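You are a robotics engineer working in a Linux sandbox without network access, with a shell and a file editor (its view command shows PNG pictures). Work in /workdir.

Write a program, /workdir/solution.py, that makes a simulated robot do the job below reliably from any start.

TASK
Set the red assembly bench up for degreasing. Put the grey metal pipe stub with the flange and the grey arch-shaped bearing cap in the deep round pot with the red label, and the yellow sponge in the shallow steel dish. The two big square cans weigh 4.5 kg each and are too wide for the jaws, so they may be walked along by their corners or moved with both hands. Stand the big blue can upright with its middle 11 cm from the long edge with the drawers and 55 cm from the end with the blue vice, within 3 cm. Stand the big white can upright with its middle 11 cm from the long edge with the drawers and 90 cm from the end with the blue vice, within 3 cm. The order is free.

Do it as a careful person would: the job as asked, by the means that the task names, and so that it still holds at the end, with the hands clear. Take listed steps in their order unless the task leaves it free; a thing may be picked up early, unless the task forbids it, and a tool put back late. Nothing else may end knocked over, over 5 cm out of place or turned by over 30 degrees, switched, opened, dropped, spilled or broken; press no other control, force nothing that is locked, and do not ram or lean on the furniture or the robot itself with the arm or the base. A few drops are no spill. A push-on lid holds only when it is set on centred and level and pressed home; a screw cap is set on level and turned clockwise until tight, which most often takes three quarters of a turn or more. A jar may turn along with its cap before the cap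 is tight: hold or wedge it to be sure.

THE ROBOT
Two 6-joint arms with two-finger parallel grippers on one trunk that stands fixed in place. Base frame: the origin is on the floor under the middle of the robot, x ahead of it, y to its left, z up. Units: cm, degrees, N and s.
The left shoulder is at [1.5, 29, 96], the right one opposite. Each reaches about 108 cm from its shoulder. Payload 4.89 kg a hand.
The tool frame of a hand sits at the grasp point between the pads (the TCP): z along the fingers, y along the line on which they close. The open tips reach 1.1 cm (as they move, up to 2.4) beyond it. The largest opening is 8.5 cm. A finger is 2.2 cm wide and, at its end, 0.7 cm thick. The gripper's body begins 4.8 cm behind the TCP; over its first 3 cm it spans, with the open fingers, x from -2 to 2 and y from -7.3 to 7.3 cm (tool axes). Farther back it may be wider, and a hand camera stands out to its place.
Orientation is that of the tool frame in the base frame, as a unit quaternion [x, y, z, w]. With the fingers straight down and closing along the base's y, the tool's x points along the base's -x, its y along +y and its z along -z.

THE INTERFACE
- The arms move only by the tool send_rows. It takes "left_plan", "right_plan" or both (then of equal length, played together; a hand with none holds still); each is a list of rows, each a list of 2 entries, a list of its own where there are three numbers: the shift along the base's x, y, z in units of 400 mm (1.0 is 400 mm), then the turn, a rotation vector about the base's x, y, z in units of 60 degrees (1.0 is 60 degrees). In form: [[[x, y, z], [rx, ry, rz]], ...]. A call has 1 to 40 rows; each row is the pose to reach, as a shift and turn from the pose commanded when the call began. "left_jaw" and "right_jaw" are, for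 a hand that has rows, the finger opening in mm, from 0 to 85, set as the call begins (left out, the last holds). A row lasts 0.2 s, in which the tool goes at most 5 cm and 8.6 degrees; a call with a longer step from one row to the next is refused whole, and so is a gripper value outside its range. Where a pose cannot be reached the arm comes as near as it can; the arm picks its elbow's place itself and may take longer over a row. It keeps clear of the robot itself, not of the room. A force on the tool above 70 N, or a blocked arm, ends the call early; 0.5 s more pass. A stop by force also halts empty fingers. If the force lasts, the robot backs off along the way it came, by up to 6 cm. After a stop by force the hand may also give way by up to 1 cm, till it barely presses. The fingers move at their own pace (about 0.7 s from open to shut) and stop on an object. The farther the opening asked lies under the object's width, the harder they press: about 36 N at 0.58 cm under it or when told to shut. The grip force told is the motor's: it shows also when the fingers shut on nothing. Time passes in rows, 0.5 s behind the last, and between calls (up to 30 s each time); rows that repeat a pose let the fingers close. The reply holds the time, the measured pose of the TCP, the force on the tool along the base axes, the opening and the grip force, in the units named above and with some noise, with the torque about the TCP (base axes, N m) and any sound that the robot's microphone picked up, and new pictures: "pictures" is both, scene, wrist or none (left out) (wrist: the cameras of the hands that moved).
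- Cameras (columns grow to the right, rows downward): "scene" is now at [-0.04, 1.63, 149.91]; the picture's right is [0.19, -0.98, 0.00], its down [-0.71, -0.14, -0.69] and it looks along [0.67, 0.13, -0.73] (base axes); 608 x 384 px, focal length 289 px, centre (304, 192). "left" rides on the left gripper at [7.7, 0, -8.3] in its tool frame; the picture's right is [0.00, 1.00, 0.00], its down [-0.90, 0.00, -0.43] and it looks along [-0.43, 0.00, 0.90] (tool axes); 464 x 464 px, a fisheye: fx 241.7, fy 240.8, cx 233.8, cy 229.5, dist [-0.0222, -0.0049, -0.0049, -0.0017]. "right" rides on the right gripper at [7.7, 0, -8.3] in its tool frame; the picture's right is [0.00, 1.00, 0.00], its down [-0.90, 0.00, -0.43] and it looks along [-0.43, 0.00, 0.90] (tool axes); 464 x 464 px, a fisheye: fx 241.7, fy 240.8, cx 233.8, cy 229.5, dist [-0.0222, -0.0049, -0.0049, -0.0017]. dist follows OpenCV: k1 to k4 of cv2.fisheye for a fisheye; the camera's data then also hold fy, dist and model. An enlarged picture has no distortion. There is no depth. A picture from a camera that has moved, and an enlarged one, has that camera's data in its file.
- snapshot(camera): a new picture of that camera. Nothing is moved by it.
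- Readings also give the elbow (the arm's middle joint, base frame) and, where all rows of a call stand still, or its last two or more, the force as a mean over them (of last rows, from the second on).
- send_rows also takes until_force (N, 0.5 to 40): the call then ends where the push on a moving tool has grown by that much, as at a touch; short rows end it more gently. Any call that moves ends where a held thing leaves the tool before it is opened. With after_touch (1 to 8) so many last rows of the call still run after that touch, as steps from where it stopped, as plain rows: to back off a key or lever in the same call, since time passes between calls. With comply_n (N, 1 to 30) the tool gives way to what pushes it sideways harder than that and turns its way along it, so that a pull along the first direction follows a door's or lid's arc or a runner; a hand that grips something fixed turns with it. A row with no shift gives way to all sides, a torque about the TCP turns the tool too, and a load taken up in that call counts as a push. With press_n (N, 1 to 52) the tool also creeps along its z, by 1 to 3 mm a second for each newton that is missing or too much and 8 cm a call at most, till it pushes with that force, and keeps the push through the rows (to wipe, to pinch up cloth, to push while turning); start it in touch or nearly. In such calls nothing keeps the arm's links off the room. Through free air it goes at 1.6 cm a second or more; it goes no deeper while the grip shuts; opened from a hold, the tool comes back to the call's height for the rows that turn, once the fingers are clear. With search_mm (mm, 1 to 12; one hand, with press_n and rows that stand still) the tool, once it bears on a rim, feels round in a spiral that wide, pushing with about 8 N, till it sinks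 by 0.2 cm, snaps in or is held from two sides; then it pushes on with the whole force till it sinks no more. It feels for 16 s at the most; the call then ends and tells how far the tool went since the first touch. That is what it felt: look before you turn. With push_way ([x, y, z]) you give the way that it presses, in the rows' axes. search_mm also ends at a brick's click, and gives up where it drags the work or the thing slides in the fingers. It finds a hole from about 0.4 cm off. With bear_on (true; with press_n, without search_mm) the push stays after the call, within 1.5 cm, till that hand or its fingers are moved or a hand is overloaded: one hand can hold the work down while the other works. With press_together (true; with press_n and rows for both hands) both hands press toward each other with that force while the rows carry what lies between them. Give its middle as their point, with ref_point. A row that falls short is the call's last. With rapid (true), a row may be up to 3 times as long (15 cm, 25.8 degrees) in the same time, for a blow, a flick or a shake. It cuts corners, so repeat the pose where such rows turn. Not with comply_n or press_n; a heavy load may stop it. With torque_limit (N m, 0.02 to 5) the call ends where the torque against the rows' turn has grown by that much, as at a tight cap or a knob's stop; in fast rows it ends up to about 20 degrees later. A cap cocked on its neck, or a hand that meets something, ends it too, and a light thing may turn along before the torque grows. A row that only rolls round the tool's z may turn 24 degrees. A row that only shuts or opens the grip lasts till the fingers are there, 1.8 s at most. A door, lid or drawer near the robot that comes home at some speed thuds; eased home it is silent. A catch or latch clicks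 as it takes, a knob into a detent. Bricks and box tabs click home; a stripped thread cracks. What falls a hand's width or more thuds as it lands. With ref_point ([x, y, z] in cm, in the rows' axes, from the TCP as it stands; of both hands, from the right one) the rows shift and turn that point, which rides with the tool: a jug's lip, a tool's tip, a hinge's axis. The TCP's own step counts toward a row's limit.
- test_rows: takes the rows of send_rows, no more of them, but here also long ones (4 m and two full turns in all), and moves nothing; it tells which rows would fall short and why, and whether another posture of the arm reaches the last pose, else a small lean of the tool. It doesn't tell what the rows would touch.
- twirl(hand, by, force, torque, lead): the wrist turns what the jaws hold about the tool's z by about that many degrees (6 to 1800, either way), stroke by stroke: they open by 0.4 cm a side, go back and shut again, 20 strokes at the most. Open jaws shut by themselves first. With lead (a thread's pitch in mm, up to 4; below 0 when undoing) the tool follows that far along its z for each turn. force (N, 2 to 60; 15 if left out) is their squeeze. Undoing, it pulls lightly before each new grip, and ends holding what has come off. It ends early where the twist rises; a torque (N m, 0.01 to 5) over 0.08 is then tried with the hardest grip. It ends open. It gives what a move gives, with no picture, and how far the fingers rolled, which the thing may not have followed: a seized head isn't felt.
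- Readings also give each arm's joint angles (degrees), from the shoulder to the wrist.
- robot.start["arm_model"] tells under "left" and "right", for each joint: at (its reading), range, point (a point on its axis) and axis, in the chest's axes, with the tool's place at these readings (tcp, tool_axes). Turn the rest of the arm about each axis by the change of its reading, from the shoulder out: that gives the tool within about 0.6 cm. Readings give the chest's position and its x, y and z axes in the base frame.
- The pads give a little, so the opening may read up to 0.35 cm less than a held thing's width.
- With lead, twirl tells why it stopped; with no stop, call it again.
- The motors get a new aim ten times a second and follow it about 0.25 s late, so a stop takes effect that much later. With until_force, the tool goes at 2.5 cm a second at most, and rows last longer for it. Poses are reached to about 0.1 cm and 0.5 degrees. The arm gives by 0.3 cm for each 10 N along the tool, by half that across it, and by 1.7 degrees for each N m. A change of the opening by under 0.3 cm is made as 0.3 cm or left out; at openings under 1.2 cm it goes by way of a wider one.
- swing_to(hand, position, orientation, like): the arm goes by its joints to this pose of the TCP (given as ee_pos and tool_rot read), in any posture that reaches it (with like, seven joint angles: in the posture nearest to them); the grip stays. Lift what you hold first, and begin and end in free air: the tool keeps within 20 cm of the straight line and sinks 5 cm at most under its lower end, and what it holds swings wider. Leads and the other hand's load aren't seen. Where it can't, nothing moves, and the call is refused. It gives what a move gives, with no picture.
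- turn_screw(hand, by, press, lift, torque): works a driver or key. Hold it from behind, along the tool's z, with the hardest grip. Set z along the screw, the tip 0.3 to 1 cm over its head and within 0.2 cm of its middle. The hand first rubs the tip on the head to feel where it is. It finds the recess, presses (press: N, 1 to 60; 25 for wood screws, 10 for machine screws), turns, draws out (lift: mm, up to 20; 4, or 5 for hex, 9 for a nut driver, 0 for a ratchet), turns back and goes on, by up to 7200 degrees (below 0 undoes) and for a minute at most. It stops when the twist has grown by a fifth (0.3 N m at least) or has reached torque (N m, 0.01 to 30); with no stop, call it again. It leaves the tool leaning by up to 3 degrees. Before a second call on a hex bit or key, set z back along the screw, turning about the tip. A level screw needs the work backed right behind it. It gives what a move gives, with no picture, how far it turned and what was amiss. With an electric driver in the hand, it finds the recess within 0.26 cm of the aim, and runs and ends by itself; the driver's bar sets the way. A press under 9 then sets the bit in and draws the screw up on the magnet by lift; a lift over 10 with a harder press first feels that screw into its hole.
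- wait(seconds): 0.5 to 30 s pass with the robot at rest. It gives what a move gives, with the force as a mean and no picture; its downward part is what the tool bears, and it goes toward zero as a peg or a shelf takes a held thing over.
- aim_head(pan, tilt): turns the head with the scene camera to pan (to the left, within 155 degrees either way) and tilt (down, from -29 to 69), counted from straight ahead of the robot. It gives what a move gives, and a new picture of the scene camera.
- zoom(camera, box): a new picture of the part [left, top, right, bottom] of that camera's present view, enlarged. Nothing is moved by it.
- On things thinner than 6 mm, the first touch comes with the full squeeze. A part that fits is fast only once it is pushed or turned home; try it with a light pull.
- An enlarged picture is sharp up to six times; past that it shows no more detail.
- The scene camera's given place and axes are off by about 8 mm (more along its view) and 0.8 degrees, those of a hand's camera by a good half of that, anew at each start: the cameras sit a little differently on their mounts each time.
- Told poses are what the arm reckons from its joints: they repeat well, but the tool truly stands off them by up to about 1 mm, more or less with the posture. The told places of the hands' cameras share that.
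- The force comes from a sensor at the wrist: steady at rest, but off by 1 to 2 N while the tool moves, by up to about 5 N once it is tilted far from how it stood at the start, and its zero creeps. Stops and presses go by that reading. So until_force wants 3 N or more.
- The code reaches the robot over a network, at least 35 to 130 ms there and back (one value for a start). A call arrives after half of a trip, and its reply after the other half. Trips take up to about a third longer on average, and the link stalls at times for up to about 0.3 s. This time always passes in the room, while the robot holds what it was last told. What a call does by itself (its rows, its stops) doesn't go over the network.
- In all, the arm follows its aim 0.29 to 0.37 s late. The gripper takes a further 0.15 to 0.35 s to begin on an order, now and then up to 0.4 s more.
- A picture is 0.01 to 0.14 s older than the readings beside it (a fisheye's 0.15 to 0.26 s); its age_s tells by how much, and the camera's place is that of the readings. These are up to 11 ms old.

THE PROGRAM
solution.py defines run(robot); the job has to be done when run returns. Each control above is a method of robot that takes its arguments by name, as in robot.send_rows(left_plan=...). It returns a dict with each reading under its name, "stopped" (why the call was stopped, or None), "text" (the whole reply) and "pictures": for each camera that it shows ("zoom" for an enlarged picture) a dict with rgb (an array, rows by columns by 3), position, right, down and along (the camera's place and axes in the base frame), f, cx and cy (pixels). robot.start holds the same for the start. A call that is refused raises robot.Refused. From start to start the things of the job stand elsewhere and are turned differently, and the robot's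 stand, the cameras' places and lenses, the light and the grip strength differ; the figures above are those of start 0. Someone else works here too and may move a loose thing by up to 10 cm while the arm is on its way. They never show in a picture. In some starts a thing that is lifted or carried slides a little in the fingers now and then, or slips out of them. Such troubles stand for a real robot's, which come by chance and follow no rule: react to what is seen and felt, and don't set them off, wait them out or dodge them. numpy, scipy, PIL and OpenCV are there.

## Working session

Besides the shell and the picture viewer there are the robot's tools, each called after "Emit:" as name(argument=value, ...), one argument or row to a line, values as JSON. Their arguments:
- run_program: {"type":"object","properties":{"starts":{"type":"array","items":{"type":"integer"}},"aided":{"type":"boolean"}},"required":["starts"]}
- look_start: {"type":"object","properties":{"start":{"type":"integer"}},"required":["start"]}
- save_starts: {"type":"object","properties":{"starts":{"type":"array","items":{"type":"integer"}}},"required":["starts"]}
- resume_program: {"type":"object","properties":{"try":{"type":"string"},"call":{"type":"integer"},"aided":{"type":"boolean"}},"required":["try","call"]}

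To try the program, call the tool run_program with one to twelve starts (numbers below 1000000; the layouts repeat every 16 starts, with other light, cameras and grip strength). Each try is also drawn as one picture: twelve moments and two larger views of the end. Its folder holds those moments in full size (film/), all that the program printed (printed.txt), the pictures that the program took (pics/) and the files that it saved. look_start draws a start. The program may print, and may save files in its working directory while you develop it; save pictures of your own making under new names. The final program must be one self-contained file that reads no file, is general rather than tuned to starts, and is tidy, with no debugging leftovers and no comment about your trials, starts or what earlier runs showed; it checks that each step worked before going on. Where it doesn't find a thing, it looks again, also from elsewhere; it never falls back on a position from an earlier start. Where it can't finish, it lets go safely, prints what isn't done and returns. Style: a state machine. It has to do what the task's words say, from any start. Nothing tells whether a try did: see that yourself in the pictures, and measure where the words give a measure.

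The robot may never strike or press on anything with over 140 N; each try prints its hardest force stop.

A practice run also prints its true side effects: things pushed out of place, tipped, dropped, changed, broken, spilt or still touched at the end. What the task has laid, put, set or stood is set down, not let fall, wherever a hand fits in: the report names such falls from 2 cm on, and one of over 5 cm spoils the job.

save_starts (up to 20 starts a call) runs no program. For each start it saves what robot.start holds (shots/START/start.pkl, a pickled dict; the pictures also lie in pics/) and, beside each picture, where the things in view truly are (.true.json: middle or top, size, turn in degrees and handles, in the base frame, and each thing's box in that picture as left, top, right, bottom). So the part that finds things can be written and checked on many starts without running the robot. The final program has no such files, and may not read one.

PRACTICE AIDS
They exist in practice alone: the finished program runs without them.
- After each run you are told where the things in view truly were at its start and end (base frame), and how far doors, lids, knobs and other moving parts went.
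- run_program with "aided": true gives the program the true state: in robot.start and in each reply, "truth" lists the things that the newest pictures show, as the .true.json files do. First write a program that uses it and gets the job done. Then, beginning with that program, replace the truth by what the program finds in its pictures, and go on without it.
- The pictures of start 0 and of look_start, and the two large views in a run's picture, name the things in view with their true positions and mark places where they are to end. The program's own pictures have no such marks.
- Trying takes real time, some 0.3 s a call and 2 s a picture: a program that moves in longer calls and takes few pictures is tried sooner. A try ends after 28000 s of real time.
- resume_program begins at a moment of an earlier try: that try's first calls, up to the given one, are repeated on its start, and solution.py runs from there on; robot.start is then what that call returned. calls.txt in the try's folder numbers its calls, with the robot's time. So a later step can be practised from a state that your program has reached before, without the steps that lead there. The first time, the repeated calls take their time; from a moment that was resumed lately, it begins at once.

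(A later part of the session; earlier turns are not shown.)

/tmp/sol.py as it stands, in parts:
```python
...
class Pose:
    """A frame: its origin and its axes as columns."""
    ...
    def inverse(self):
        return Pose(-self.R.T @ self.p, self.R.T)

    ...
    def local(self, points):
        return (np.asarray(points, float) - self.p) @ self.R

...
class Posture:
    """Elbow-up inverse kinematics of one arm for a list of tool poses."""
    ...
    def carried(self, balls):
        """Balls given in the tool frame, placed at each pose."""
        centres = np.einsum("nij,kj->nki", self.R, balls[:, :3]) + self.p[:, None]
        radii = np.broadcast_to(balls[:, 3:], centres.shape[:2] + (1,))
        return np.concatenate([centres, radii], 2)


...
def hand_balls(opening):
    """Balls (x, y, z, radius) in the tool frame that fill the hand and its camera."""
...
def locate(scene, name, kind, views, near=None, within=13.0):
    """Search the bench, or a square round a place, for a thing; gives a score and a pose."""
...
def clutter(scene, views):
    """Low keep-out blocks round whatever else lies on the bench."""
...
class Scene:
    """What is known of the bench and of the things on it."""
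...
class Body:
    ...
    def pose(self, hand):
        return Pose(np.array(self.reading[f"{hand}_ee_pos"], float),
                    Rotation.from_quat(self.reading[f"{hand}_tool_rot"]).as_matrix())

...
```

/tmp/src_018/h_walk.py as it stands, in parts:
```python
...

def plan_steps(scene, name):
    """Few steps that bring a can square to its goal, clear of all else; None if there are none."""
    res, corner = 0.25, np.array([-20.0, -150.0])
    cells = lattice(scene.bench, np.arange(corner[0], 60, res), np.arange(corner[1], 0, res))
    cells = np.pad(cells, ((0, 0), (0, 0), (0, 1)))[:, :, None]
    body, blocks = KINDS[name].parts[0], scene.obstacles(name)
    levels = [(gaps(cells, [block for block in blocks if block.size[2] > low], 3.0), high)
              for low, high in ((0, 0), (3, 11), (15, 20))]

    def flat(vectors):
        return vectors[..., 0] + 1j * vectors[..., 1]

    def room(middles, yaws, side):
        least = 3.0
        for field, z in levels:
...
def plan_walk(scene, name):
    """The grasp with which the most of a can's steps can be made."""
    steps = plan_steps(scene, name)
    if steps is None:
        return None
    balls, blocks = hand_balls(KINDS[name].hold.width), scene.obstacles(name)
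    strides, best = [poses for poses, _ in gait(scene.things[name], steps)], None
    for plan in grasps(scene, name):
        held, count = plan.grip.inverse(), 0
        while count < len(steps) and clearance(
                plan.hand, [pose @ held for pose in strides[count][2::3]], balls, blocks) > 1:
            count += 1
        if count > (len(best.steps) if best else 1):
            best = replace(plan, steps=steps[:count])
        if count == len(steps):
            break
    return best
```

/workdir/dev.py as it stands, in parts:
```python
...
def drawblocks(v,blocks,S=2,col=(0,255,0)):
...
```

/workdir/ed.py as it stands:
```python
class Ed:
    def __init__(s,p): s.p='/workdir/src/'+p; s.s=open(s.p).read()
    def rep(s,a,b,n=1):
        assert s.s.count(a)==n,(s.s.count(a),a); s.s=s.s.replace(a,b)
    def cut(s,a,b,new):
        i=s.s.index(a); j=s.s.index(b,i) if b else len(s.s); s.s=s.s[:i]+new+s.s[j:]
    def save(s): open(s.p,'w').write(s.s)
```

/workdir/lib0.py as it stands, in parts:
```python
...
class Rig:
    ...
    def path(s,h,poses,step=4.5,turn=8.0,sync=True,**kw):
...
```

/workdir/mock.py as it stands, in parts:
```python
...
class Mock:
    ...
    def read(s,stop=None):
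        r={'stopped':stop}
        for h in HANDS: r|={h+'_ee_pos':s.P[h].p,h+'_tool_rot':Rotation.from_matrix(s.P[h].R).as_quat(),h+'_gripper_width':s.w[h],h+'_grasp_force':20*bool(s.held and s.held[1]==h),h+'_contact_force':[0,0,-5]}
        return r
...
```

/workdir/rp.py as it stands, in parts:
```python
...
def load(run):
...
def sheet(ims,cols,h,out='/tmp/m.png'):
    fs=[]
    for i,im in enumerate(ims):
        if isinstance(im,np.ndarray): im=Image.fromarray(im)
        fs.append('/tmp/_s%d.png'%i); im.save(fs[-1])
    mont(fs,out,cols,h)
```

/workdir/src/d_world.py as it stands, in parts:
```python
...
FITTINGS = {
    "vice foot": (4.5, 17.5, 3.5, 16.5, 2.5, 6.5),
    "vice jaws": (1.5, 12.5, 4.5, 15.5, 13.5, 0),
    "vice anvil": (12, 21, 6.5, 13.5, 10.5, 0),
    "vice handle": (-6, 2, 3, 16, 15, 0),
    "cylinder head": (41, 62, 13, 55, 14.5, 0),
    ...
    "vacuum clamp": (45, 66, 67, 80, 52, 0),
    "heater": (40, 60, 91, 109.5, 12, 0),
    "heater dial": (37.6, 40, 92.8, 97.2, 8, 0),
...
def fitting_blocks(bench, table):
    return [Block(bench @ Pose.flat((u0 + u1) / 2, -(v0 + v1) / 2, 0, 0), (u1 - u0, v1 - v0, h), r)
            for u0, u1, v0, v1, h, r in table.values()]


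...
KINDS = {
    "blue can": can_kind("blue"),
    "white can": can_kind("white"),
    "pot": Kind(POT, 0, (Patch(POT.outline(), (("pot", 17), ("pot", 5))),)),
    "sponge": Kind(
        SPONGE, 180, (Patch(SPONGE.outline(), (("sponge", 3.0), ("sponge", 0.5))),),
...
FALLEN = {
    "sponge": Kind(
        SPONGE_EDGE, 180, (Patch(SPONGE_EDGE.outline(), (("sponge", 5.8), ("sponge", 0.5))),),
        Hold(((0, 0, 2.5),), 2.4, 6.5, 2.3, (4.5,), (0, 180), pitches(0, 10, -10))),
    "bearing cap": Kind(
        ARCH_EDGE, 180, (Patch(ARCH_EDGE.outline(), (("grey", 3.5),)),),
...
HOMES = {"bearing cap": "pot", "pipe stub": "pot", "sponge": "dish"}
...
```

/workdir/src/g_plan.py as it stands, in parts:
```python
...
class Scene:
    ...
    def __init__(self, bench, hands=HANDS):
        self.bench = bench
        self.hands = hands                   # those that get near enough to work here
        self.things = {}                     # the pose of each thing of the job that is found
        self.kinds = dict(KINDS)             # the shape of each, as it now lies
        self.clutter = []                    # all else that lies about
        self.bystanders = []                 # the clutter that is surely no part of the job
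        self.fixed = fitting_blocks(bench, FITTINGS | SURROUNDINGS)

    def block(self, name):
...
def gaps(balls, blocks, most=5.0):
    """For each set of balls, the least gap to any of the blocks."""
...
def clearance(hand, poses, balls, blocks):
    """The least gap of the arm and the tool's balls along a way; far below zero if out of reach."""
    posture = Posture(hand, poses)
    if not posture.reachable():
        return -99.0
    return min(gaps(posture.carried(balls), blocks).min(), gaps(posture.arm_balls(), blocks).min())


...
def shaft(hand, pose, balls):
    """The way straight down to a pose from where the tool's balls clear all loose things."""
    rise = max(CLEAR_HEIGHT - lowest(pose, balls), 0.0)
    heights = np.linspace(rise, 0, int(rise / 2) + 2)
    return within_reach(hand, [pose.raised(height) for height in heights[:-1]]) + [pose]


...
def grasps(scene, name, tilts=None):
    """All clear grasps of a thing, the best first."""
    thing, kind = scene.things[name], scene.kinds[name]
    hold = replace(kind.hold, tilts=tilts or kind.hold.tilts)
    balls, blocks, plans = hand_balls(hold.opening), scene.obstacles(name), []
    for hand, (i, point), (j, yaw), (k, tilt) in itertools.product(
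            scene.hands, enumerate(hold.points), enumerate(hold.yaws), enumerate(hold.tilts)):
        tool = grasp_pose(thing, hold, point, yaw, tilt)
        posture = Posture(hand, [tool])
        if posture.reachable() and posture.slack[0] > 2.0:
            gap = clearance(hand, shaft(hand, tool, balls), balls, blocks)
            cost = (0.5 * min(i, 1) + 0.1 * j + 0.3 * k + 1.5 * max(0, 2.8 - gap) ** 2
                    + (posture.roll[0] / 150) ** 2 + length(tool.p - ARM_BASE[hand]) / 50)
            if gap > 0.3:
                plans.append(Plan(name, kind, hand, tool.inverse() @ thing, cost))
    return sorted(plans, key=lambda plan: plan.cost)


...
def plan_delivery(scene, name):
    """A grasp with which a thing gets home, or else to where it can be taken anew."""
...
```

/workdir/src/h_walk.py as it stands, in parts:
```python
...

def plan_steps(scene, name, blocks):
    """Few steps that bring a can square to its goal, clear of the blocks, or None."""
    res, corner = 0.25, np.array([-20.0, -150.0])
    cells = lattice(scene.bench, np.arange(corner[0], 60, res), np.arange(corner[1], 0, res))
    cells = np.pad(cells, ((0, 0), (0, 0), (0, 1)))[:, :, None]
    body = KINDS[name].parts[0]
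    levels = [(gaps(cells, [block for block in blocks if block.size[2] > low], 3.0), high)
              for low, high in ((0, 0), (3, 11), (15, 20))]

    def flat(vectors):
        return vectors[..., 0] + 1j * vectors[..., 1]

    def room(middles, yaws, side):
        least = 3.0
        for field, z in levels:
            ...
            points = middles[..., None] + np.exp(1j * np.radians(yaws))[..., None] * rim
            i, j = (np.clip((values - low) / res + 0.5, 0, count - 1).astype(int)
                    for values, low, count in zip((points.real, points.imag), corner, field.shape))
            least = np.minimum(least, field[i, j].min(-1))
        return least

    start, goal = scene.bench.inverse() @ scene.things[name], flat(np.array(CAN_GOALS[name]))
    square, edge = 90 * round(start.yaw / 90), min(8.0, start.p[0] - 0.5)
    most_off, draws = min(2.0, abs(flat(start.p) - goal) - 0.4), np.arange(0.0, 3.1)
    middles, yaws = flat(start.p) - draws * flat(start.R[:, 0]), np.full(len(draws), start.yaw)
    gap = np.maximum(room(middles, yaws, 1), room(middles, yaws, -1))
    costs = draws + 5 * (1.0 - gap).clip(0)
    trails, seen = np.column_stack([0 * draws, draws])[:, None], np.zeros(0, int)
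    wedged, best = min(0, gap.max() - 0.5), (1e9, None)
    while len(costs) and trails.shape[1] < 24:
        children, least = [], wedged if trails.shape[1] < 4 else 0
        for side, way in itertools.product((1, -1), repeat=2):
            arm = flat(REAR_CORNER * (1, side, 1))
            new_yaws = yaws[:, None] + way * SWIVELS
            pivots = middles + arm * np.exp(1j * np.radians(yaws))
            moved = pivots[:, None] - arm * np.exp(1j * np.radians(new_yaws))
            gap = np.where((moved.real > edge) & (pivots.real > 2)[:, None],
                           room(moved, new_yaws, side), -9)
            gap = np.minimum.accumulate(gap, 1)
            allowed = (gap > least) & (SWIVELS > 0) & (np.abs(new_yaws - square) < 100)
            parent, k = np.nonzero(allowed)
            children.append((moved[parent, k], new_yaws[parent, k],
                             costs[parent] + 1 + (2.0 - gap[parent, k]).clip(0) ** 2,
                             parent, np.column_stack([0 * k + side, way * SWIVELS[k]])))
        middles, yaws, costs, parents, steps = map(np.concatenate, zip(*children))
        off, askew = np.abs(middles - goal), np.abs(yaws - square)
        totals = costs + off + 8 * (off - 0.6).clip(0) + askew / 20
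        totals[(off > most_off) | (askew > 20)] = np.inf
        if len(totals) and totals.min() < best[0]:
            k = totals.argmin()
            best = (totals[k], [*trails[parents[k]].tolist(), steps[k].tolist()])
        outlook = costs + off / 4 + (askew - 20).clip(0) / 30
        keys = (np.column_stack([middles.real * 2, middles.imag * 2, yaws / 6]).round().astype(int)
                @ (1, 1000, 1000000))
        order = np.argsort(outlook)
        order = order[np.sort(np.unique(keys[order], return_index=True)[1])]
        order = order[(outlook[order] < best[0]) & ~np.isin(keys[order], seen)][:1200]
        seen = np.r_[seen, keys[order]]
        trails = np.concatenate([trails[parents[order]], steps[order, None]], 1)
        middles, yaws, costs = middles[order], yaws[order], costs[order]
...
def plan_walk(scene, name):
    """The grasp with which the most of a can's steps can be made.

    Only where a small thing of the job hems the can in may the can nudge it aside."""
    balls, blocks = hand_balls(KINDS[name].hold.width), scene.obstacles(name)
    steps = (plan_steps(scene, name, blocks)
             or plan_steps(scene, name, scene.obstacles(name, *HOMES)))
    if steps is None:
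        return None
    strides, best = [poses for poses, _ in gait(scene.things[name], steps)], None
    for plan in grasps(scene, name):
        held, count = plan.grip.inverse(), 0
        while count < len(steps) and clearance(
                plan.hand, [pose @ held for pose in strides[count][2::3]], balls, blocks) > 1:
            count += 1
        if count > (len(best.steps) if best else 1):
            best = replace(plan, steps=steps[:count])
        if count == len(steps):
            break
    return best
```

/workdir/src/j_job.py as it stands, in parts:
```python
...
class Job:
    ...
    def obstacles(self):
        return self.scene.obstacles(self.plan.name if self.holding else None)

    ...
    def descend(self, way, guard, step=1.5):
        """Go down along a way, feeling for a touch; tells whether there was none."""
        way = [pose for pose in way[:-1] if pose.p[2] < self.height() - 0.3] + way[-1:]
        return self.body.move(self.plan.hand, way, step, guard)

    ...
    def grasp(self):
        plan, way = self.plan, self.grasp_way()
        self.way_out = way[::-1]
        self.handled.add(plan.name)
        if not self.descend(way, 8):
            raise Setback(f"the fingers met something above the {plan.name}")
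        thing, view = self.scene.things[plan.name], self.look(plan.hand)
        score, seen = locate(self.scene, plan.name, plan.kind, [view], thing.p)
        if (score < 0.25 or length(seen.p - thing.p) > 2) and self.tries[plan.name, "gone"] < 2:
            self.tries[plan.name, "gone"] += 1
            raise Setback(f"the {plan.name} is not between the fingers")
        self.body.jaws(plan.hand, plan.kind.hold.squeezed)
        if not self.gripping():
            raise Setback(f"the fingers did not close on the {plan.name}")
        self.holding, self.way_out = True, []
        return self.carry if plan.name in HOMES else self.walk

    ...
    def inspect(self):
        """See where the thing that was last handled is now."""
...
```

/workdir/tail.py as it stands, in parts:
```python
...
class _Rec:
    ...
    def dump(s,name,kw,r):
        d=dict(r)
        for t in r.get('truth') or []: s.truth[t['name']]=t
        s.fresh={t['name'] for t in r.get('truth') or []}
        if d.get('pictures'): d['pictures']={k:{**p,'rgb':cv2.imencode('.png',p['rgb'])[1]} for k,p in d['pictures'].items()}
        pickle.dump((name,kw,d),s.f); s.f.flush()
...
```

```bash
cd /workdir; grep -n 'STATE\|pipe stub\|plan\|!!\|white' runs/024_start112/trace.txt | cut -c1-200 | sed -n 30,130p
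```

```text
135:    locate white can 1 0.70 [70.87  1.34] -1 err [-0.03 -0.16] z11.7
137:    locate pipe stub 1 0.24 [77.82  4.58] 131 err [ 5.22 13.78] z2.6
138:    locate pipe stub* 1 0.29 [64.9  -5.06] 8 err [-7.7   4.14] z2.6
139:STATE choose blue can
140:    plan white can right False [[0.0, 0.0], [-1.0, 30.0], [-1.0, 30.0], [-1.0, 30.0], [1.0, -30.0], [1.0, -30.0], [-1.0, 12.0], [1.0, -12.0], [-1.0, 6.0], [1.0, -18.0]] cpu 4.4
141:STATE approach white can
145:    locate white can 1 0.83 [70.75  1.58] 0 err [-0.15  0.08] z11.7
148:    locate pipe stub 1 0.44 [72.11 -9.45] 45 err [-0.49 -0.25] z2.6
149:    locate pipe stub* 1 0.73 [72.52 -9.04] 69 err [-0.08  0.16] z2.6
152:    locate white can 1 0.72 [70.75  1.58] 0 err [-0.15  0.08] z11.7
153:    locate pipe stub 1 0.30 [64.86 -2.26] 89 err [-7.74  6.94] z2.6
154:    locate pipe stub* 1 0.32 [65.69 -3.88] 47 err [-6.91  5.32] z2.6
155:STATE grasp white can
158:    locate white can 1 0.62 [70.87  1.58] 0 err [-0.03  0.08] z11.7
160:STATE walk white can
166:STATE release white can
170:STATE inspect white can
173:    locate white can 1 0.88 [ 72.8  -12.18] 84 err [ 0.1  -0.08] z11.7
174:    locate pipe stub 1 0.33 [63.58  5.06] 90 err [-18.02  22.66] z2.5
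175:    locate pipe stub* 1 0.31 [63.84  3.12] -7 err [-17.76  20.72] z2.5
176:STATE choose white can
177:    plan white can right False [[0.0, 0.0], [-1.0, -24.0], [1.0, -30.0], [1.0, -30.0], [-1.0, 30.0], [-1.0, 30.0], [1.0, 30.0], [-1.0, -30.0], [1.0, -30.0], [-1.0, 30.0], [-1.0, 12.0]] cpu 3.5
178:STATE approach white can
181:    locate white can 1 0.83 [ 72.8  -12.18] 83 err [ 0.1  -0.08] z11.7
182:    locate pipe stub 1 0.21 [ 67.19 -22.23] 80 err [-14.41  -4.63] z2.5
183:    locate pipe stub* 1 0.31 [70.57  3.82] -10 err [-11.03  21.42] z2.5
186:    locate white can 1 0.74 [ 72.69 -12.16] 84 err [-0.01 -0.06] z11.7
187:    locate pipe stub 1 0.39 [ 82.36 -17.06] 57 err [0.76 0.54] z2.5
188:    locate pipe stub* 1 0.55 [ 83.69 -20.03] -48 err [ 2.09 -2.43] z2.5
189:STATE grasp white can
192:    locate white can 1 0.66 [ 72.71 -12.09] 84 err [0.01 0.01] z11.7
194:STATE walk white can
198:STATE release white can
202:STATE inspect white can
205:    locate white can 1 0.92 [70.45 -8.48] 62 err [-0.05 -0.08] z11.7
206:    locate pipe stub 1 0.35 [ 80.93 -18.35] 75 err [-0.67 -0.75] z2.5
207:    locate pipe stub* 1 0.40 [ 84.44 -20.1 ] -54 err [ 2.84 -2.5 ] z2.5
208:STATE choose white can
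209:    plan white can right False [[0.0, 0.0], [1.0, -30.0], [1.0, -30.0], [-1.0, 30.0], [1.0, -18.0], [-1.0, 30.0], [1.0, 24.0], [-1.0, -12.0], [1.0, -24.0], [-1.0, 30.0], [1.0, 12.0]] cpu 3.2
210:STATE approach white can
213:    locate white can 1 0.88 [70.5  -8.64] 60 err [ 0.   -0.24] z11.7
214:    locate pipe stub 1 0.44 [ 60.3  -11.75] 105 err [-21.3    5.85] z2.5
215:    locate pipe stub* 1 0.30 [ 60.17 -12.81] 171 err [-21.43   4.79] z2.5
218:    locate white can 1 0.74 [70.49 -8.48] 62 err [-0.01 -0.08] z11.7
219:    locate pipe stub 1 0.45 [ 84.27 -19.49] 18 err [ 2.67 -1.89] z2.5
220:    locate pipe stub* 1 0.69 [ 81.88 -17.45] 113 err [0.28 0.15] z2.5
221:STATE choose white can
222:    plan white can right False [[0.0, 0.0], [1.0, -30.0], [1.0, -30.0], [-1.0, 24.0], [1.0, -18.0], [-1.0, 24.0], [-1.0, 30.0], [1.0, 12.0]] cpu 1.8
223:STATE approach white can
226:    locate white can 1 0.89 [70.49 -8.48] 60 err [-0.01 -0.08] z11.7
227:    locate pipe stub 1 0.40 [ 79.2  -22.66] 15 err [-2.4  -5.06] z2.5
228:    locate pipe stub* 1 0.29 [ 77.67 -21.8 ] 72 err [-3.93 -4.2 ] z2.5
231:    locate white can 1 0.74 [70.49 -8.48] 62 err [-0.01 -0.08] z11.7
232:    locate pipe stub 1 0.47 [ 84.3 -19.6] 14 err [ 2.7 -2. ] z2.5
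233:    locate pipe stub* 1 0.70 [ 81.77 -17.51] 114 err [0.17 0.09] z2.5
234:STATE grasp white can
237:    locate white can 1 0.65 [70.49 -8.48] 62 err [-0.01 -0.08] z11.7
239:STATE walk white can
246:STATE release white can
250:STATE inspect white can
253:    locate white can 1 0.86 [57.02 -6.76] 8 err [-0.18 -0.06] z11.7
256:    locate pipe stub 1 0.47 [ 81.43 -18.93] 72 err [-0.17 -1.33] z2.5
257:    locate pipe stub* 1 0.76 [ 81.99 -17.8 ] 122 err [ 0.39 -0.2 ] z2.5
258:STATE choose white can
259:    plan white can right False [[0.0, 0.0], [-1.0, -30.0], [-1.0, -30.0], [1.0, 30.0], [1.0, 18.0], [-1.0, 30.0], [1.0, -18.0], [-1.0, 24.0], [1.0, -18.0]] cpu 1.8
260:STATE approach white can
263:    locate white can 1 0.86 [57.02 -6.76] 9 err [-0.18 -0.06] z11.7
266:    locate pipe stub 1 0.46 [ 81.06 -18.57] 66 err [-0.54 -0.97] z2.5
267:    locate pipe stub* 1 0.78 [ 81.82 -17.75] 119 err [ 0.22 -0.15] z2.5
270:    locate white can 1 0.72 [57.02 -6.76] 9 err [-0.18 -0.06] z11.7
274:STATE grasp white can
277:    locate white can 1 0.66 [57.12 -6.62] 9 err [-0.08  0.08] z11.7
279:STATE walk white can
284:  !! Setback('stopped in row 15 (right hand): the held thing left the tool; the commanded pose is now the measured one')
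285:STATE recover white can
288:STATE inspect white can
291:    locate white can 1 0.85 [65.9  -2.04] -19 err [ 0.   -0.04] z11.7
294:    locate pipe stub 1 0.47 [ 80.99 -19.02] 72 err [-0.61 -1.42] z2.5
295:    locate pipe stub* 1 0.79 [ 81.77 -18.18] 111 err [ 0.17 -0.58] z2.5
296:STATE choose white can
297:    plan pipe stub right True () cpu 0.1
298:STATE approach pipe stub
304:    locate pipe stub 1 0.43 [ 80.65 -17.44] 141 err [-0.95  0.16] z2.5
305:    locate pipe stub* 1 0.70 [ 81.54 -17.71] 98 err [-0.06 -0.11] z2.5
306:STATE choose pipe stub
307:    plan pipe stub right True () cpu 0.1
308:STATE approach pipe stub
313:    locate pipe stub 1 0.44 [ 81.04 -17.71] 48 err [-0.56 -0.11] z2.5
314:    locate pipe stub* 1 0.72 [ 81.65 -17.7 ] 101 err [ 0.05 -0.1 ] z2.5
315:STATE grasp pipe stub
317:  !! Setback('the fingers met something above the pipe stub')
318:STATE recover pipe stub
321:STATE inspect pipe stub
324:    locate white can 1 0.60 [67.12 -2.69] -12 err [ 1.22 -0.69] z11.7
325:    locate pipe stub 1 0.45 [ 80.99 -17.87] 48 err [-0.61 -0.27] z2.5
326:    locate pipe stub* 1 0.76 [ 81.75 -17.56] 104 err [0.15 0.04] z2.5
327:STATE choose pipe stub
328:    plan pipe stub right True () cpu 0.1
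329:STATE approach pipe stub
334:    locate pipe stub 1 0.43 [ 80.62 -18.16] 81 err [-0.98 -0.56] z2.5
335:    locate pipe stub* 1 0.70 [ 81.55 -17.83] 98 err [-0.05 -0.23] z2.5
```

View /workdir/runs/024_start112/film.png

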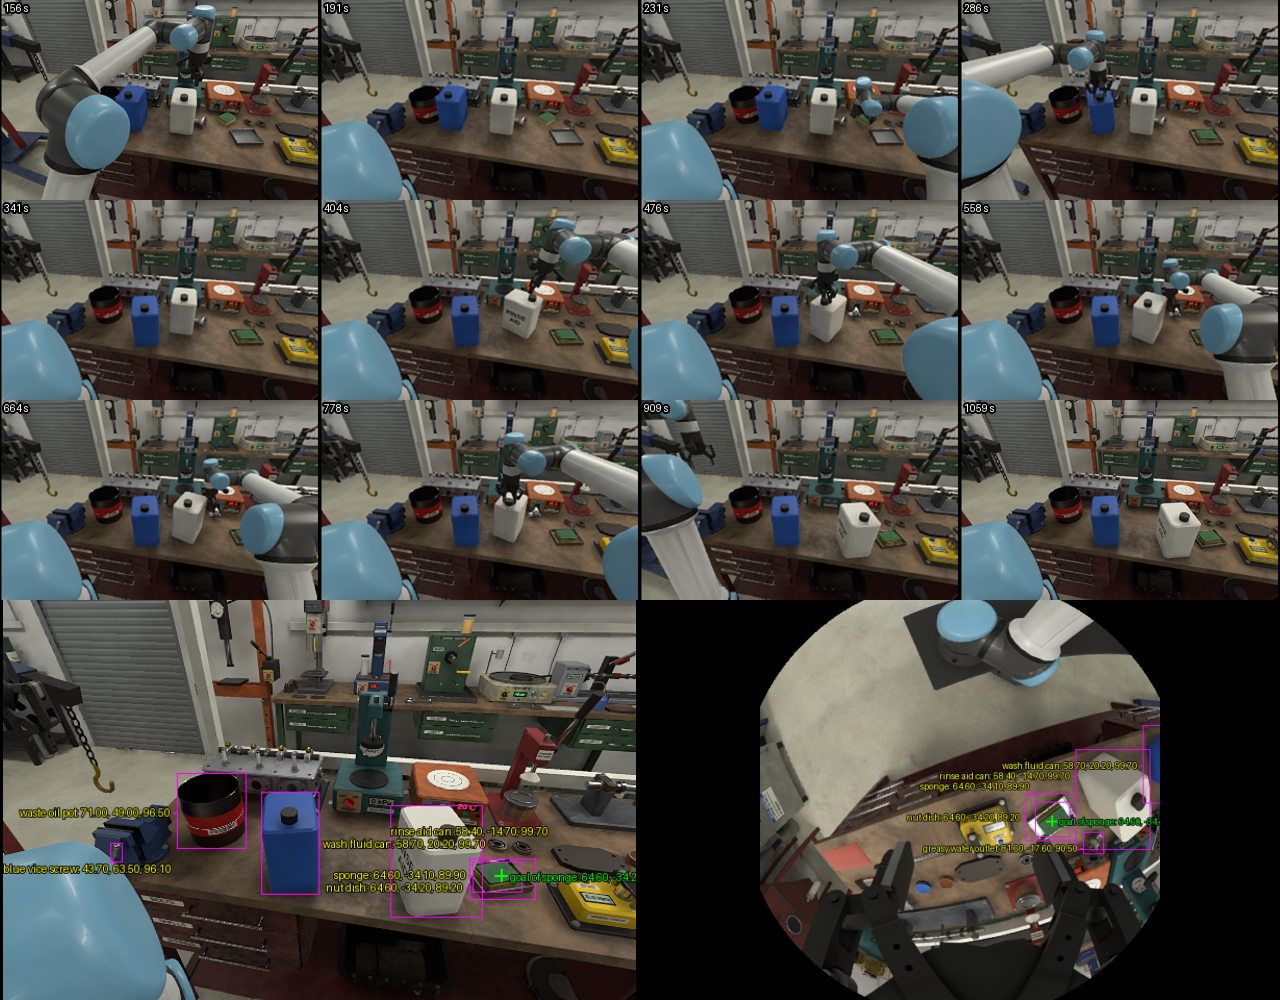

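```bash
cd /workdir && sed -n 296,345p runs/024_start112/trace.txt | cut -c1-220; cat > /tmp/e4.py <<'E'
import sys; sys.path.insert(0,'/workdir')
from rp import *
B,V,T,out=load('024_start112')
txt=open('/workdir/runs/024_start112/trace.txt').read().split('\n')
n=[int(re.findall(r'#(\d+)',l)[0]) for l in txt[308:327] if 'snapshot' in l]
print(n)
sheet([V[i].rgb for i in n],2,640)
E
python3 /tmp/e4.py
```

```text
STATE choose white can
    plan pipe stub right True () cpu 0.1
STATE approach pipe stub
  #149 t488 r n13 {'right_jaw': 65.0} [78.11, -13.81, 119.0] F [-0.5, -0.6, -0.5] T [0.07, -0.08, 0.01] w 6.55 0.1 
  #150 t491 r n8 {'right_jaw': 65.0} [81.05, -16.37, 116.45] F [-0.5, -0.4, -1.0] T [0.02, -0.1, 0.02] w 6.55 0.1 
  #151 snapshot {'camera': 'right'}
    locate sponge 1 0.76 [ 65.13 -33.35] 102 err [-0.67 -0.15] z1.9
    locate dish 1 0.85 [ 65.99 -33.19] 102 err [0.19 0.11] z1.2
    locate pipe stub 1 0.43 [ 80.65 -17.44] 141 err [-0.95  0.16] z2.5
    locate pipe stub* 1 0.70 [ 81.54 -17.71] 98 err [-0.06 -0.11] z2.5
STATE choose pipe stub
    plan pipe stub right True () cpu 0.1
STATE approach pipe stub
  #152 t493 r n4 {'right_jaw': 65.0} [81.24, -15.75, 116.51] F [-0.6, -0.9, -1.3] T [0.05, -0.15, 0.05] w 6.55 0.1 
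  #153 snapshot {'camera': 'right'}
    locate sponge 1 0.80 [ 65.48 -33.4 ] 105 err [-0.32 -0.2 ] z1.9
    locate dish 1 0.88 [ 65.87 -33.21] 102 err [0.07 0.09] z1.2
    locate pipe stub 1 0.44 [ 81.04 -17.71] 48 err [-0.56 -0.11] z2.5
    locate pipe stub* 1 0.72 [ 81.65 -17.7 ] 101 err [ 0.05 -0.1 ] z2.5
STATE grasp pipe stub
  #154 t502 r n26 {'until_force': 8} [81.34, -15.57, 96.16] F [-1.2, -0.7, 0.0] T [0.08, -0.13, 0.04] w 6.55 0.0 stopped in row 23 (right hand): the force on the tool changed by as much as was asked; the commanded pose n
  !! Setback('the fingers met something above the pipe stub')
STATE recover pipe stub
  #155 t504 r n3 {'right_jaw': 71.5} [81.33, -15.57, 96.17] F [-0.4, -0.8, -0.8] T [0.06, -0.09, 0.03] w 7.17 0.1 
  #156 t507 r n11  [81.27, -15.7, 116.51] F [0.0, -0.6, -1.5] T [0.0, -0.08, 0.0] w 7.17 0.0 
STATE inspect pipe stub
  #157 t509 r n5  [80.5, -10.1, 123.68] F [-1.1, -0.7, -2.1] T [0.12, -0.25, 0.0] w 7.17 0.0 
  #158 snapshot {'camera': 'right'}
    locate white can 1 0.60 [67.12 -2.69] -12 err [ 1.22 -0.69] z11.7
    locate pipe stub 1 0.45 [ 80.99 -17.87] 48 err [-0.61 -0.27] z2.5
    locate pipe stub* 1 0.76 [ 81.75 -17.56] 104 err [0.15 0.04] z2.5
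STATE choose pipe stub
    plan pipe stub right True () cpu 0.1
STATE approach pipe stub
  #159 t511 r n4 {'right_jaw': 65.0} [81.39, -15.73, 116.44] F [-0.7, -0.7, -0.9] T [0.06, -0.14, 0.03] w 6.55 0.0 
  #160 snapshot {'camera': 'right'}
    locate sponge 1 0.77 [ 65.12 -33.45] 102 err [-0.68 -0.25] z1.9
    locate dish 1 0.85 [ 65.87 -33.21] 102 err [0.07 0.09] z1.2
    locate pipe stub 1 0.43 [ 80.62 -18.16] 81 err [-0.98 -0.56] z2.5
    locate pipe stub* 1 0.70 [ 81.55 -17.83] 98 err [-0.05 -0.23] z2.5
STATE grasp pipe stub
  #161 t520 r n26 {'until_force': 8} [81.29, -15.94, 96.23] F [-2.1, -1.2, 0.9] T [0.12, -0.26, 0.0] w 6.55 0.0 stopped in row 23 (right hand): the force on the tool changed by as much as was asked; the commanded pose no
  !! Setback('the fingers met something above the pipe stub')
STATE recover pipe stub
  #162 t522 r n3 {'right_jaw': 71.5} [81.24, -15.94, 96.22] F [-3.7, -1.6, 1.6] T [0.15, -0.3, 0.02] w 7.08 0.0 
  #163 t525 r n11  [81.34, -16.01, 116.49] F [-0.2, -0.7, -1.0] T [0.06, -0.07, 0.0] w 7.11 0.1 
STATE inspect pipe stub
  #164 t527 r n4  [80.75, -10.19, 123.64] F [-0.8, -0.8, -2.2] T [0.13, -0.23, 0.02] w 7.11 0.0 
  #165 snapshot {'camera': 'right'}
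    locate white can 1 0.55 [67.22 -2.83] -12 err [ 1.32 -0.83] z11.7
[153, 158]
```

View /tmp/m.png

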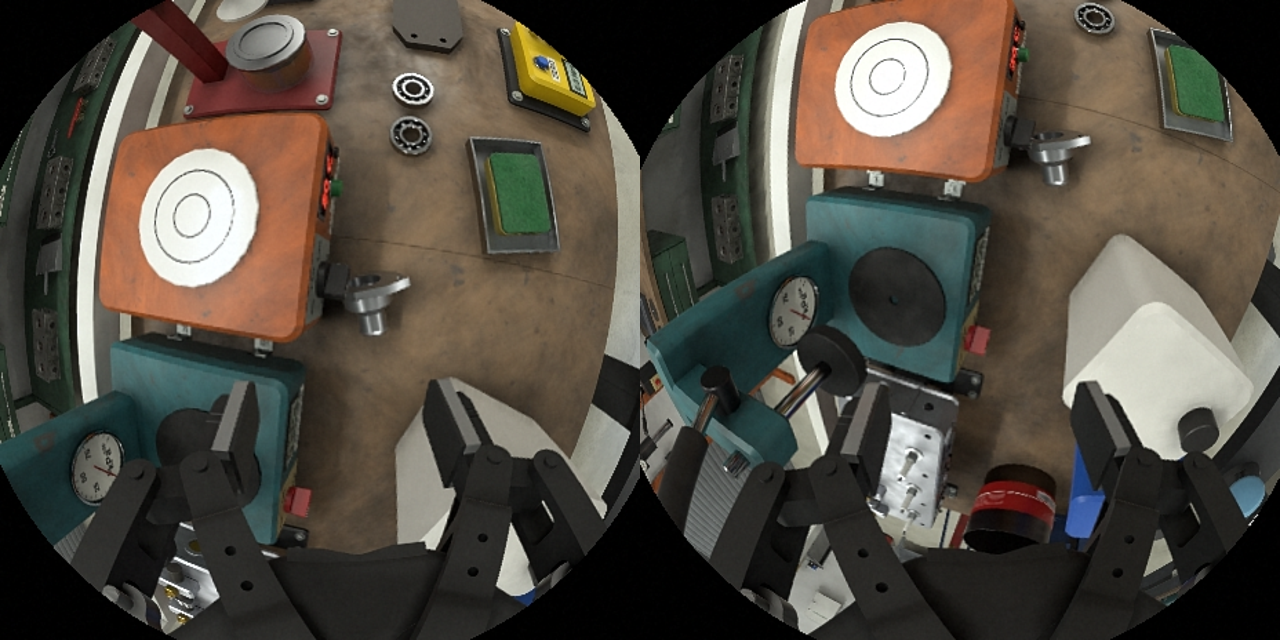

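```bash
cd /workdir && python3 - <<'E'
from ed import Ed
e=Ed('h_walk.py')
e.rep('''def plan_steps(scene, name, blocks):
    """Few steps that bring a can square to its goal, clear of the blocks, or None."""''','''def plan_steps(scene, name):
    """Few steps that bring a can square to its goal, clear of all else; None if there are none."""''')
e.rep("    body = KINDS[name].parts[0]\n","    body, blocks = KINDS[name].parts[0], scene.obstacles(name)\n")
e.rep('''    """The grasp with which the most of a can's steps can be made.

    Only where a small thing of the job hems the can in may the can nudge it aside."""
    balls, blocks = hand_balls(KINDS[name].hold.width), scene.obstacles(name)
    steps = (plan_steps(scene, name, blocks)
             or plan_steps(scene, name, scene.obstacles(name, *HOMES)))
    if steps is None:
        return None
''','''    """The grasp with which the most of a can's steps can be made."""
    steps = plan_steps(scene, name)
    if steps is None:
        return None
    balls, blocks = hand_balls(KINDS[name].hold.width), scene.obstacles(name)
''')
e.save()
E
cat > /tmp/e5.py <<'E'
import sys; sys.path.insert(0,'/workdir')
from rp import *
import inspect, sol, time
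B,V,T,out=load('023_start112')
txt=open('/workdir/runs/023_start112/trace.txt').read()
n0=int(re.findall(r'#(\d+)',txt[:txt.index('STATE choose')])[-1])
views=[v for i,v in V.items() if i<=n0]
sc=Scene(B)
for n in ('blue can','white can','pot','sponge','dish'):
    s,p=locate(sc,n,KINDS[n],views); sc.things[n]=p
sc.things['pipe stub']=Pose.flat(72.51,-9.1,68); sc.kinds['pipe stub']=FALLEN['pipe stub']
sc.clutter=clutter(sc,views)
sc.things['blue can']=Pose.flat(58.5,19.9,16); sc.things['sponge']=sc.things['dish']
pickle.dump(sc,open('/tmp/sc112.pkl','wb'))
src=inspect.getsource(sol.plan_steps)
for a,b in ((4,3.1),(6,3.1),(8,3.1),(24,3.1),(4,6.1),(4,9.1)):
    g=dict(vars(sol)); exec(src.replace('trails.shape[1] < 4','trails.shape[1] < %d'%a).replace('np.arange(0.0, 3.1)','np.arange(0.0, %f)'%b).replace('    while len(costs)','    print(gap,wedged)\n    while len(costs)'),g)
    t=time.time(); print(a,b,g['plan_steps'](sc,'white can'),time.time()-t)
E
OMP_NUM_THREADS=1 python3 /tmp/e5.py
```

```text
[1.69 1.61 1.68 1.69] 0
4 3.1 None 2.67795467376709
[1.69 1.61 1.68 1.69] 0
6 3.1 None 2.5378854274749756
[1.69 1.61 1.68 1.69] 0
8 3.1 None 2.5471458435058594
[1.69 1.61 1.68 1.69] 0
24 3.1 None 2.9765026569366455
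[1.69 1.61 1.68 1.69 1.61 1.68 1.69] 0
4 6.1 None 2.8923094272613525
[1.69 1.61 1.68 1.69 1.61 1.68 1.69 1.61 1.88 2.19] 0
4 9.1 None 2.9319522380828857
```

```bash
cd /workdir && cat > /tmp/e6.py <<'E'
import sys; sys.path.insert(0,'/workdir')
from rp import *
import inspect, sol, time
sc=pickle.load(open('/tmp/sc112.pkl','rb'))
src=inspect.getsource(sol.plan_steps)
V={'deep':[('< 24','< 40')],'wide':[(':1200',':5000')],'free':[('(askew > 20)] =','(askew > 100)] =')],'free+':[('(askew > 20)] =','(askew > 100)] ='),(' + (askew - 20).clip(0) / 30','')],
'draw6':[('np.arange(0.0, 3.1)','np.arange(0.0, 6.1)'),('< 24','< 40')]}
for n,r in V.items():
    s=src
    for a,b in r: assert a in s; s=s.replace(a,b)
    g=dict(vars(sol)); exec(s,g)
    t=time.time(); p=g['plan_steps'](sc,'white can'); print(n,p and (len(p),p),time.time()-t)
E
OMP_NUM_THREADS=1 python3 /tmp/e6.py
```

```text
deep (34, [[0.0, 0.0], [1.0, -18.0], [-1.0, -12.0], [1.0, -12.0], [-1.0, 30.0], [-1.0, 30.0], [1.0, -12.0], [-1.0, 30.0], [1.0, -18.0], [-1.0, 30.0], [1.0, -12.0], [-1.0, -30.0], [1.0, -18.0], [-1.0, -18.0], [-1.0, -30.0], [1.0, 24.0], [-1.0, 30.0], [-1.0, 6.0], [1.0, -24.0], [-1.0, -30.0], [1.0, 18.0], [-1.0, 24.0], [1.0, -24.0], [-1.0, -24.0], [1.0, 24.0], [-1.0, 18.0], [1.0, -24.0], [1.0, -30.0], [-1.0, -24.0], [1.0, 30.0], [1.0, 24.0], [1.0, 30.0], [-1.0, 12.0], [1.0, 18.0]]) 2.9767112731933594
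wide None 2.9382848739624023
free (13, [[0.0, 0.0], [1.0, -18.0], [-1.0, -12.0], [1.0, -12.0], [-1.0, 30.0], [-1.0, 30.0], [1.0, -12.0], [-1.0, 30.0], [1.0, -24.0], [-1.0, 24.0], [-1.0, 30.0], [1.0, -12.0], [-1.0, 30.0]]) 1.7612206935882568
free+ (13, [[0.0, 0.0], [1.0, -18.0], [-1.0, -12.0], [1.0, -12.0], [-1.0, 30.0], [-1.0, 30.0], [1.0, -12.0], [-1.0, 30.0], [1.0, -24.0], [-1.0, 24.0], [-1.0, 30.0], [1.0, -12.0], [-1.0, 30.0]]) 1.7313838005065918
draw6 (31, [[0.0, 6.0], [1.0, -12.0], [-1.0, 24.0], [1.0, -12.0], [-1.0, 24.0], [-1.0, 30.0], [1.0, -18.0], [-1.0, -30.0], [1.0, -12.0], [-1.0, -30.0], [1.0, 12.0], [-1.0, 24.0], [1.0, -18.0], [-1.0, -30.0], [1.0, 18.0], [-1.0, 24.0], [1.0, -24.0], [-1.0, -30.0], [1.0, 18.0], [-1.0, 24.0], [1.0, -30.0], [-1.0, -24.0], [1.0, 18.0], [-1.0, 18.0], [1.0, -30.0], [-1.0, -24.0], [1.0, 30.0], [1.0, 30.0], [1.0, 18.0], [-1.0, 12.0], [1.0, 18.0]]) 2.6333534717559814
```

```bash
cd /workdir && python3 - <<'E'
from ed import Ed
e=Ed('h_walk.py')
e.rep('''        totals = costs + off + 8 * (off - 0.6).clip(0) + askew / 20
        totals[(off > most_off) | (askew > 20)] = np.inf
''','''        totals = costs + off + 8 * (off - 0.6).clip(0) + askew / 20 + 8 * (askew > 20)
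        totals[off > most_off] = np.inf
''')
e.rep('"""Few steps that bring a can square to its goal, clear of all else; None if there are none."""','"""Few steps that bring a can to its goal, clear of all else; None if there are none."""')
e.save()
e=Ed('g_plan.py')
e.rep("""        self.bystanders = []                 # the clutter that is surely no part of the job
""","""        self.bystanders = []                 # the clutter that is surely no part of the job
        self.bumps = Counter()               # how often the hand met something on its way to each
""")
e.rep("""            if gap > 0.3:
                plans.append(""","""            if gap > 0.3 + 0.5 * scene.bumps[name]:
                plans.append(""")
e.save()
e=Ed('j_job.py')
e.rep("""        if not self.descend(way, 8):
            raise""","""        if not self.descend(way, 8):
            self.scene.bumps[plan.name] += 1
            raise""")
e.save()
E
cat > /tmp/e7.py <<'E'
import sys; sys.path.insert(0,'/workdir')
from rp import *
sc=pickle.load(open('/tmp/sc112.pkl','rb')); sc.bumps=Counter()
print(plan_steps(sc,'white can'))
sc.things['white can']=Pose.flat(65.9,-2,-19); sc.things['pipe stub']=Pose.flat(81.65,-17.7,101)
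for b in range(4):
    sc.bumps['pipe stub']=b
    p=plan_delivery(sc,'pipe stub')
    if not p: print(b,None); continue
    tool=sc.things['pipe stub']@p.grip.inverse(); bl=hand_balls(6.5)
    way=shaft(p.hand,tool,bl)
    print(b,p.hand,p.handover,tool.p,tool.R[:,2],clearance(p.hand,way,bl,sc.obstacles('pipe stub')))
    for nme,blk in zip(FITTINGS,fitting_blocks(sc.bench,FITTINGS)):
        g=gaps(Posture(p.hand,way).carried(bl),[blk])
        if g.min()<3: print('   ',nme,g[-8:],[round(w.p[2],1) for w in way[-8:]])
E
OMP_NUM_THREADS=1 python3 /tmp/e7.py
```

```text
[[0.0, 0.0], [1.0, -18.0], [-1.0, -12.0], [1.0, -12.0], [-1.0, 30.0], [-1.0, 30.0], [1.0, -12.0], [-1.0, 30.0], [1.0, -24.0], [-1.0, 24.0], [-1.0, 30.0], [1.0, -12.0], [-1.0, 30.0]]
0 right True [ 81.29 -15.85  91.06] [ 0.04 -0.2  -0.98] 0.7286352753860658
    heater [3.6  2.1  1.58 1.35 0.76 0.73 0.73 0.73] [np.float64(104.7), np.float64(102.8), np.float64(100.8), np.float64(98.9), np.float64(96.9), np.float64(95.0), np.float64(93.0), np.float64(91.1)]
    heater dial [5.   5.   3.58 2.   1.37 1.37 1.37 1.37] [np.float64(104.7), np.float64(102.8), np.float64(100.8), np.float64(98.9), np.float64(96.9), np.float64(95.0), np.float64(93.0), np.float64(91.1)]
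1 None
2 None
3 None
```

```bash
cd /workdir && cat > /tmp/e8.py <<'E'
import sys; sys.path.insert(0,'/workdir')
from rp import *
B,V,T,out=load('024_start112')
bl=[b for n,b in zip(FITTINGS,fitting_blocks(B,FITTINGS)) if n.startswith(('heater','vacuum'))]
# triangulate the heater's top front corners
ims=[drawblocks(V[i],bl,3).crop(c) for i,c in ((153,(100,150,1000,1050)),(158,(250,0,1150,900)))]
sheet(ims,2,760)
E
OMP_NUM_THREADS=1 python3 /tmp/e8.py
```

```text
(no output)
```

View /tmp/m.png

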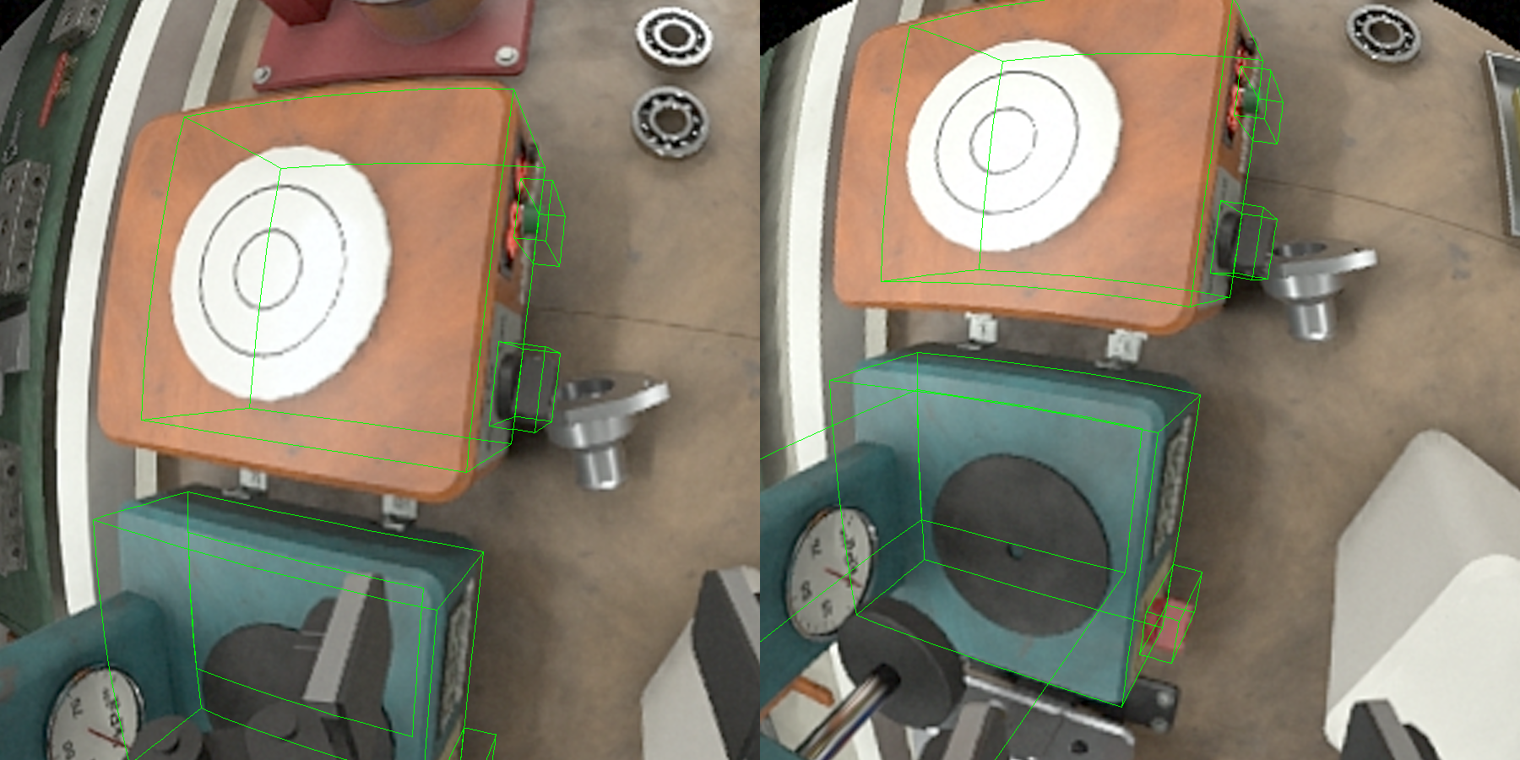

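```bash
cd /workdir && python3 - <<'E'
from ed import Ed
e=Ed('d_world.py')
e.rep('"heater": (40, 60, 91, 109.5, 12, 0),','"heater": (39.8, 65, 88.8, 110.5, 12, 0),')
e.save()
E
cat > /tmp/e8.py <<'E'
import sys; sys.path.insert(0,'/workdir')
from rp import *
B,V,T,out=load('023_start112')
bl=fitting_blocks(B,FITTINGS)
ids=[i for i in V if i<32]
for i in ids: print(i,B.local(V[i].pose.p))
sheet([drawblocks(V[i],bl,2) for i in ids[6:12]],3,660)
E
OMP_NUM_THREADS=1 python3 /tmp/e8.py
```

```text
3 [  8.06 -73.4   46.69]
6 [  8.34 -60.38  46.72]
8 [  8.48 -45.8   46.66]
10 [  8.01 -17.35  46.74]
13 [  7.37 -75.31  44.88]
15 [   7.11 -102.2    45.76]
18 [ 22.38 -58.93  44.71]
20 [ 23.42 -34.59  45.93]
22 [24.52 -6.5  45.29]
24 [14.35 -4.78 46.73]
27 [ 21.48 -86.64  42.99]
29 [  21.14 -112.77   45.47]
31 [ 24.18 -93.64  33.85]
```

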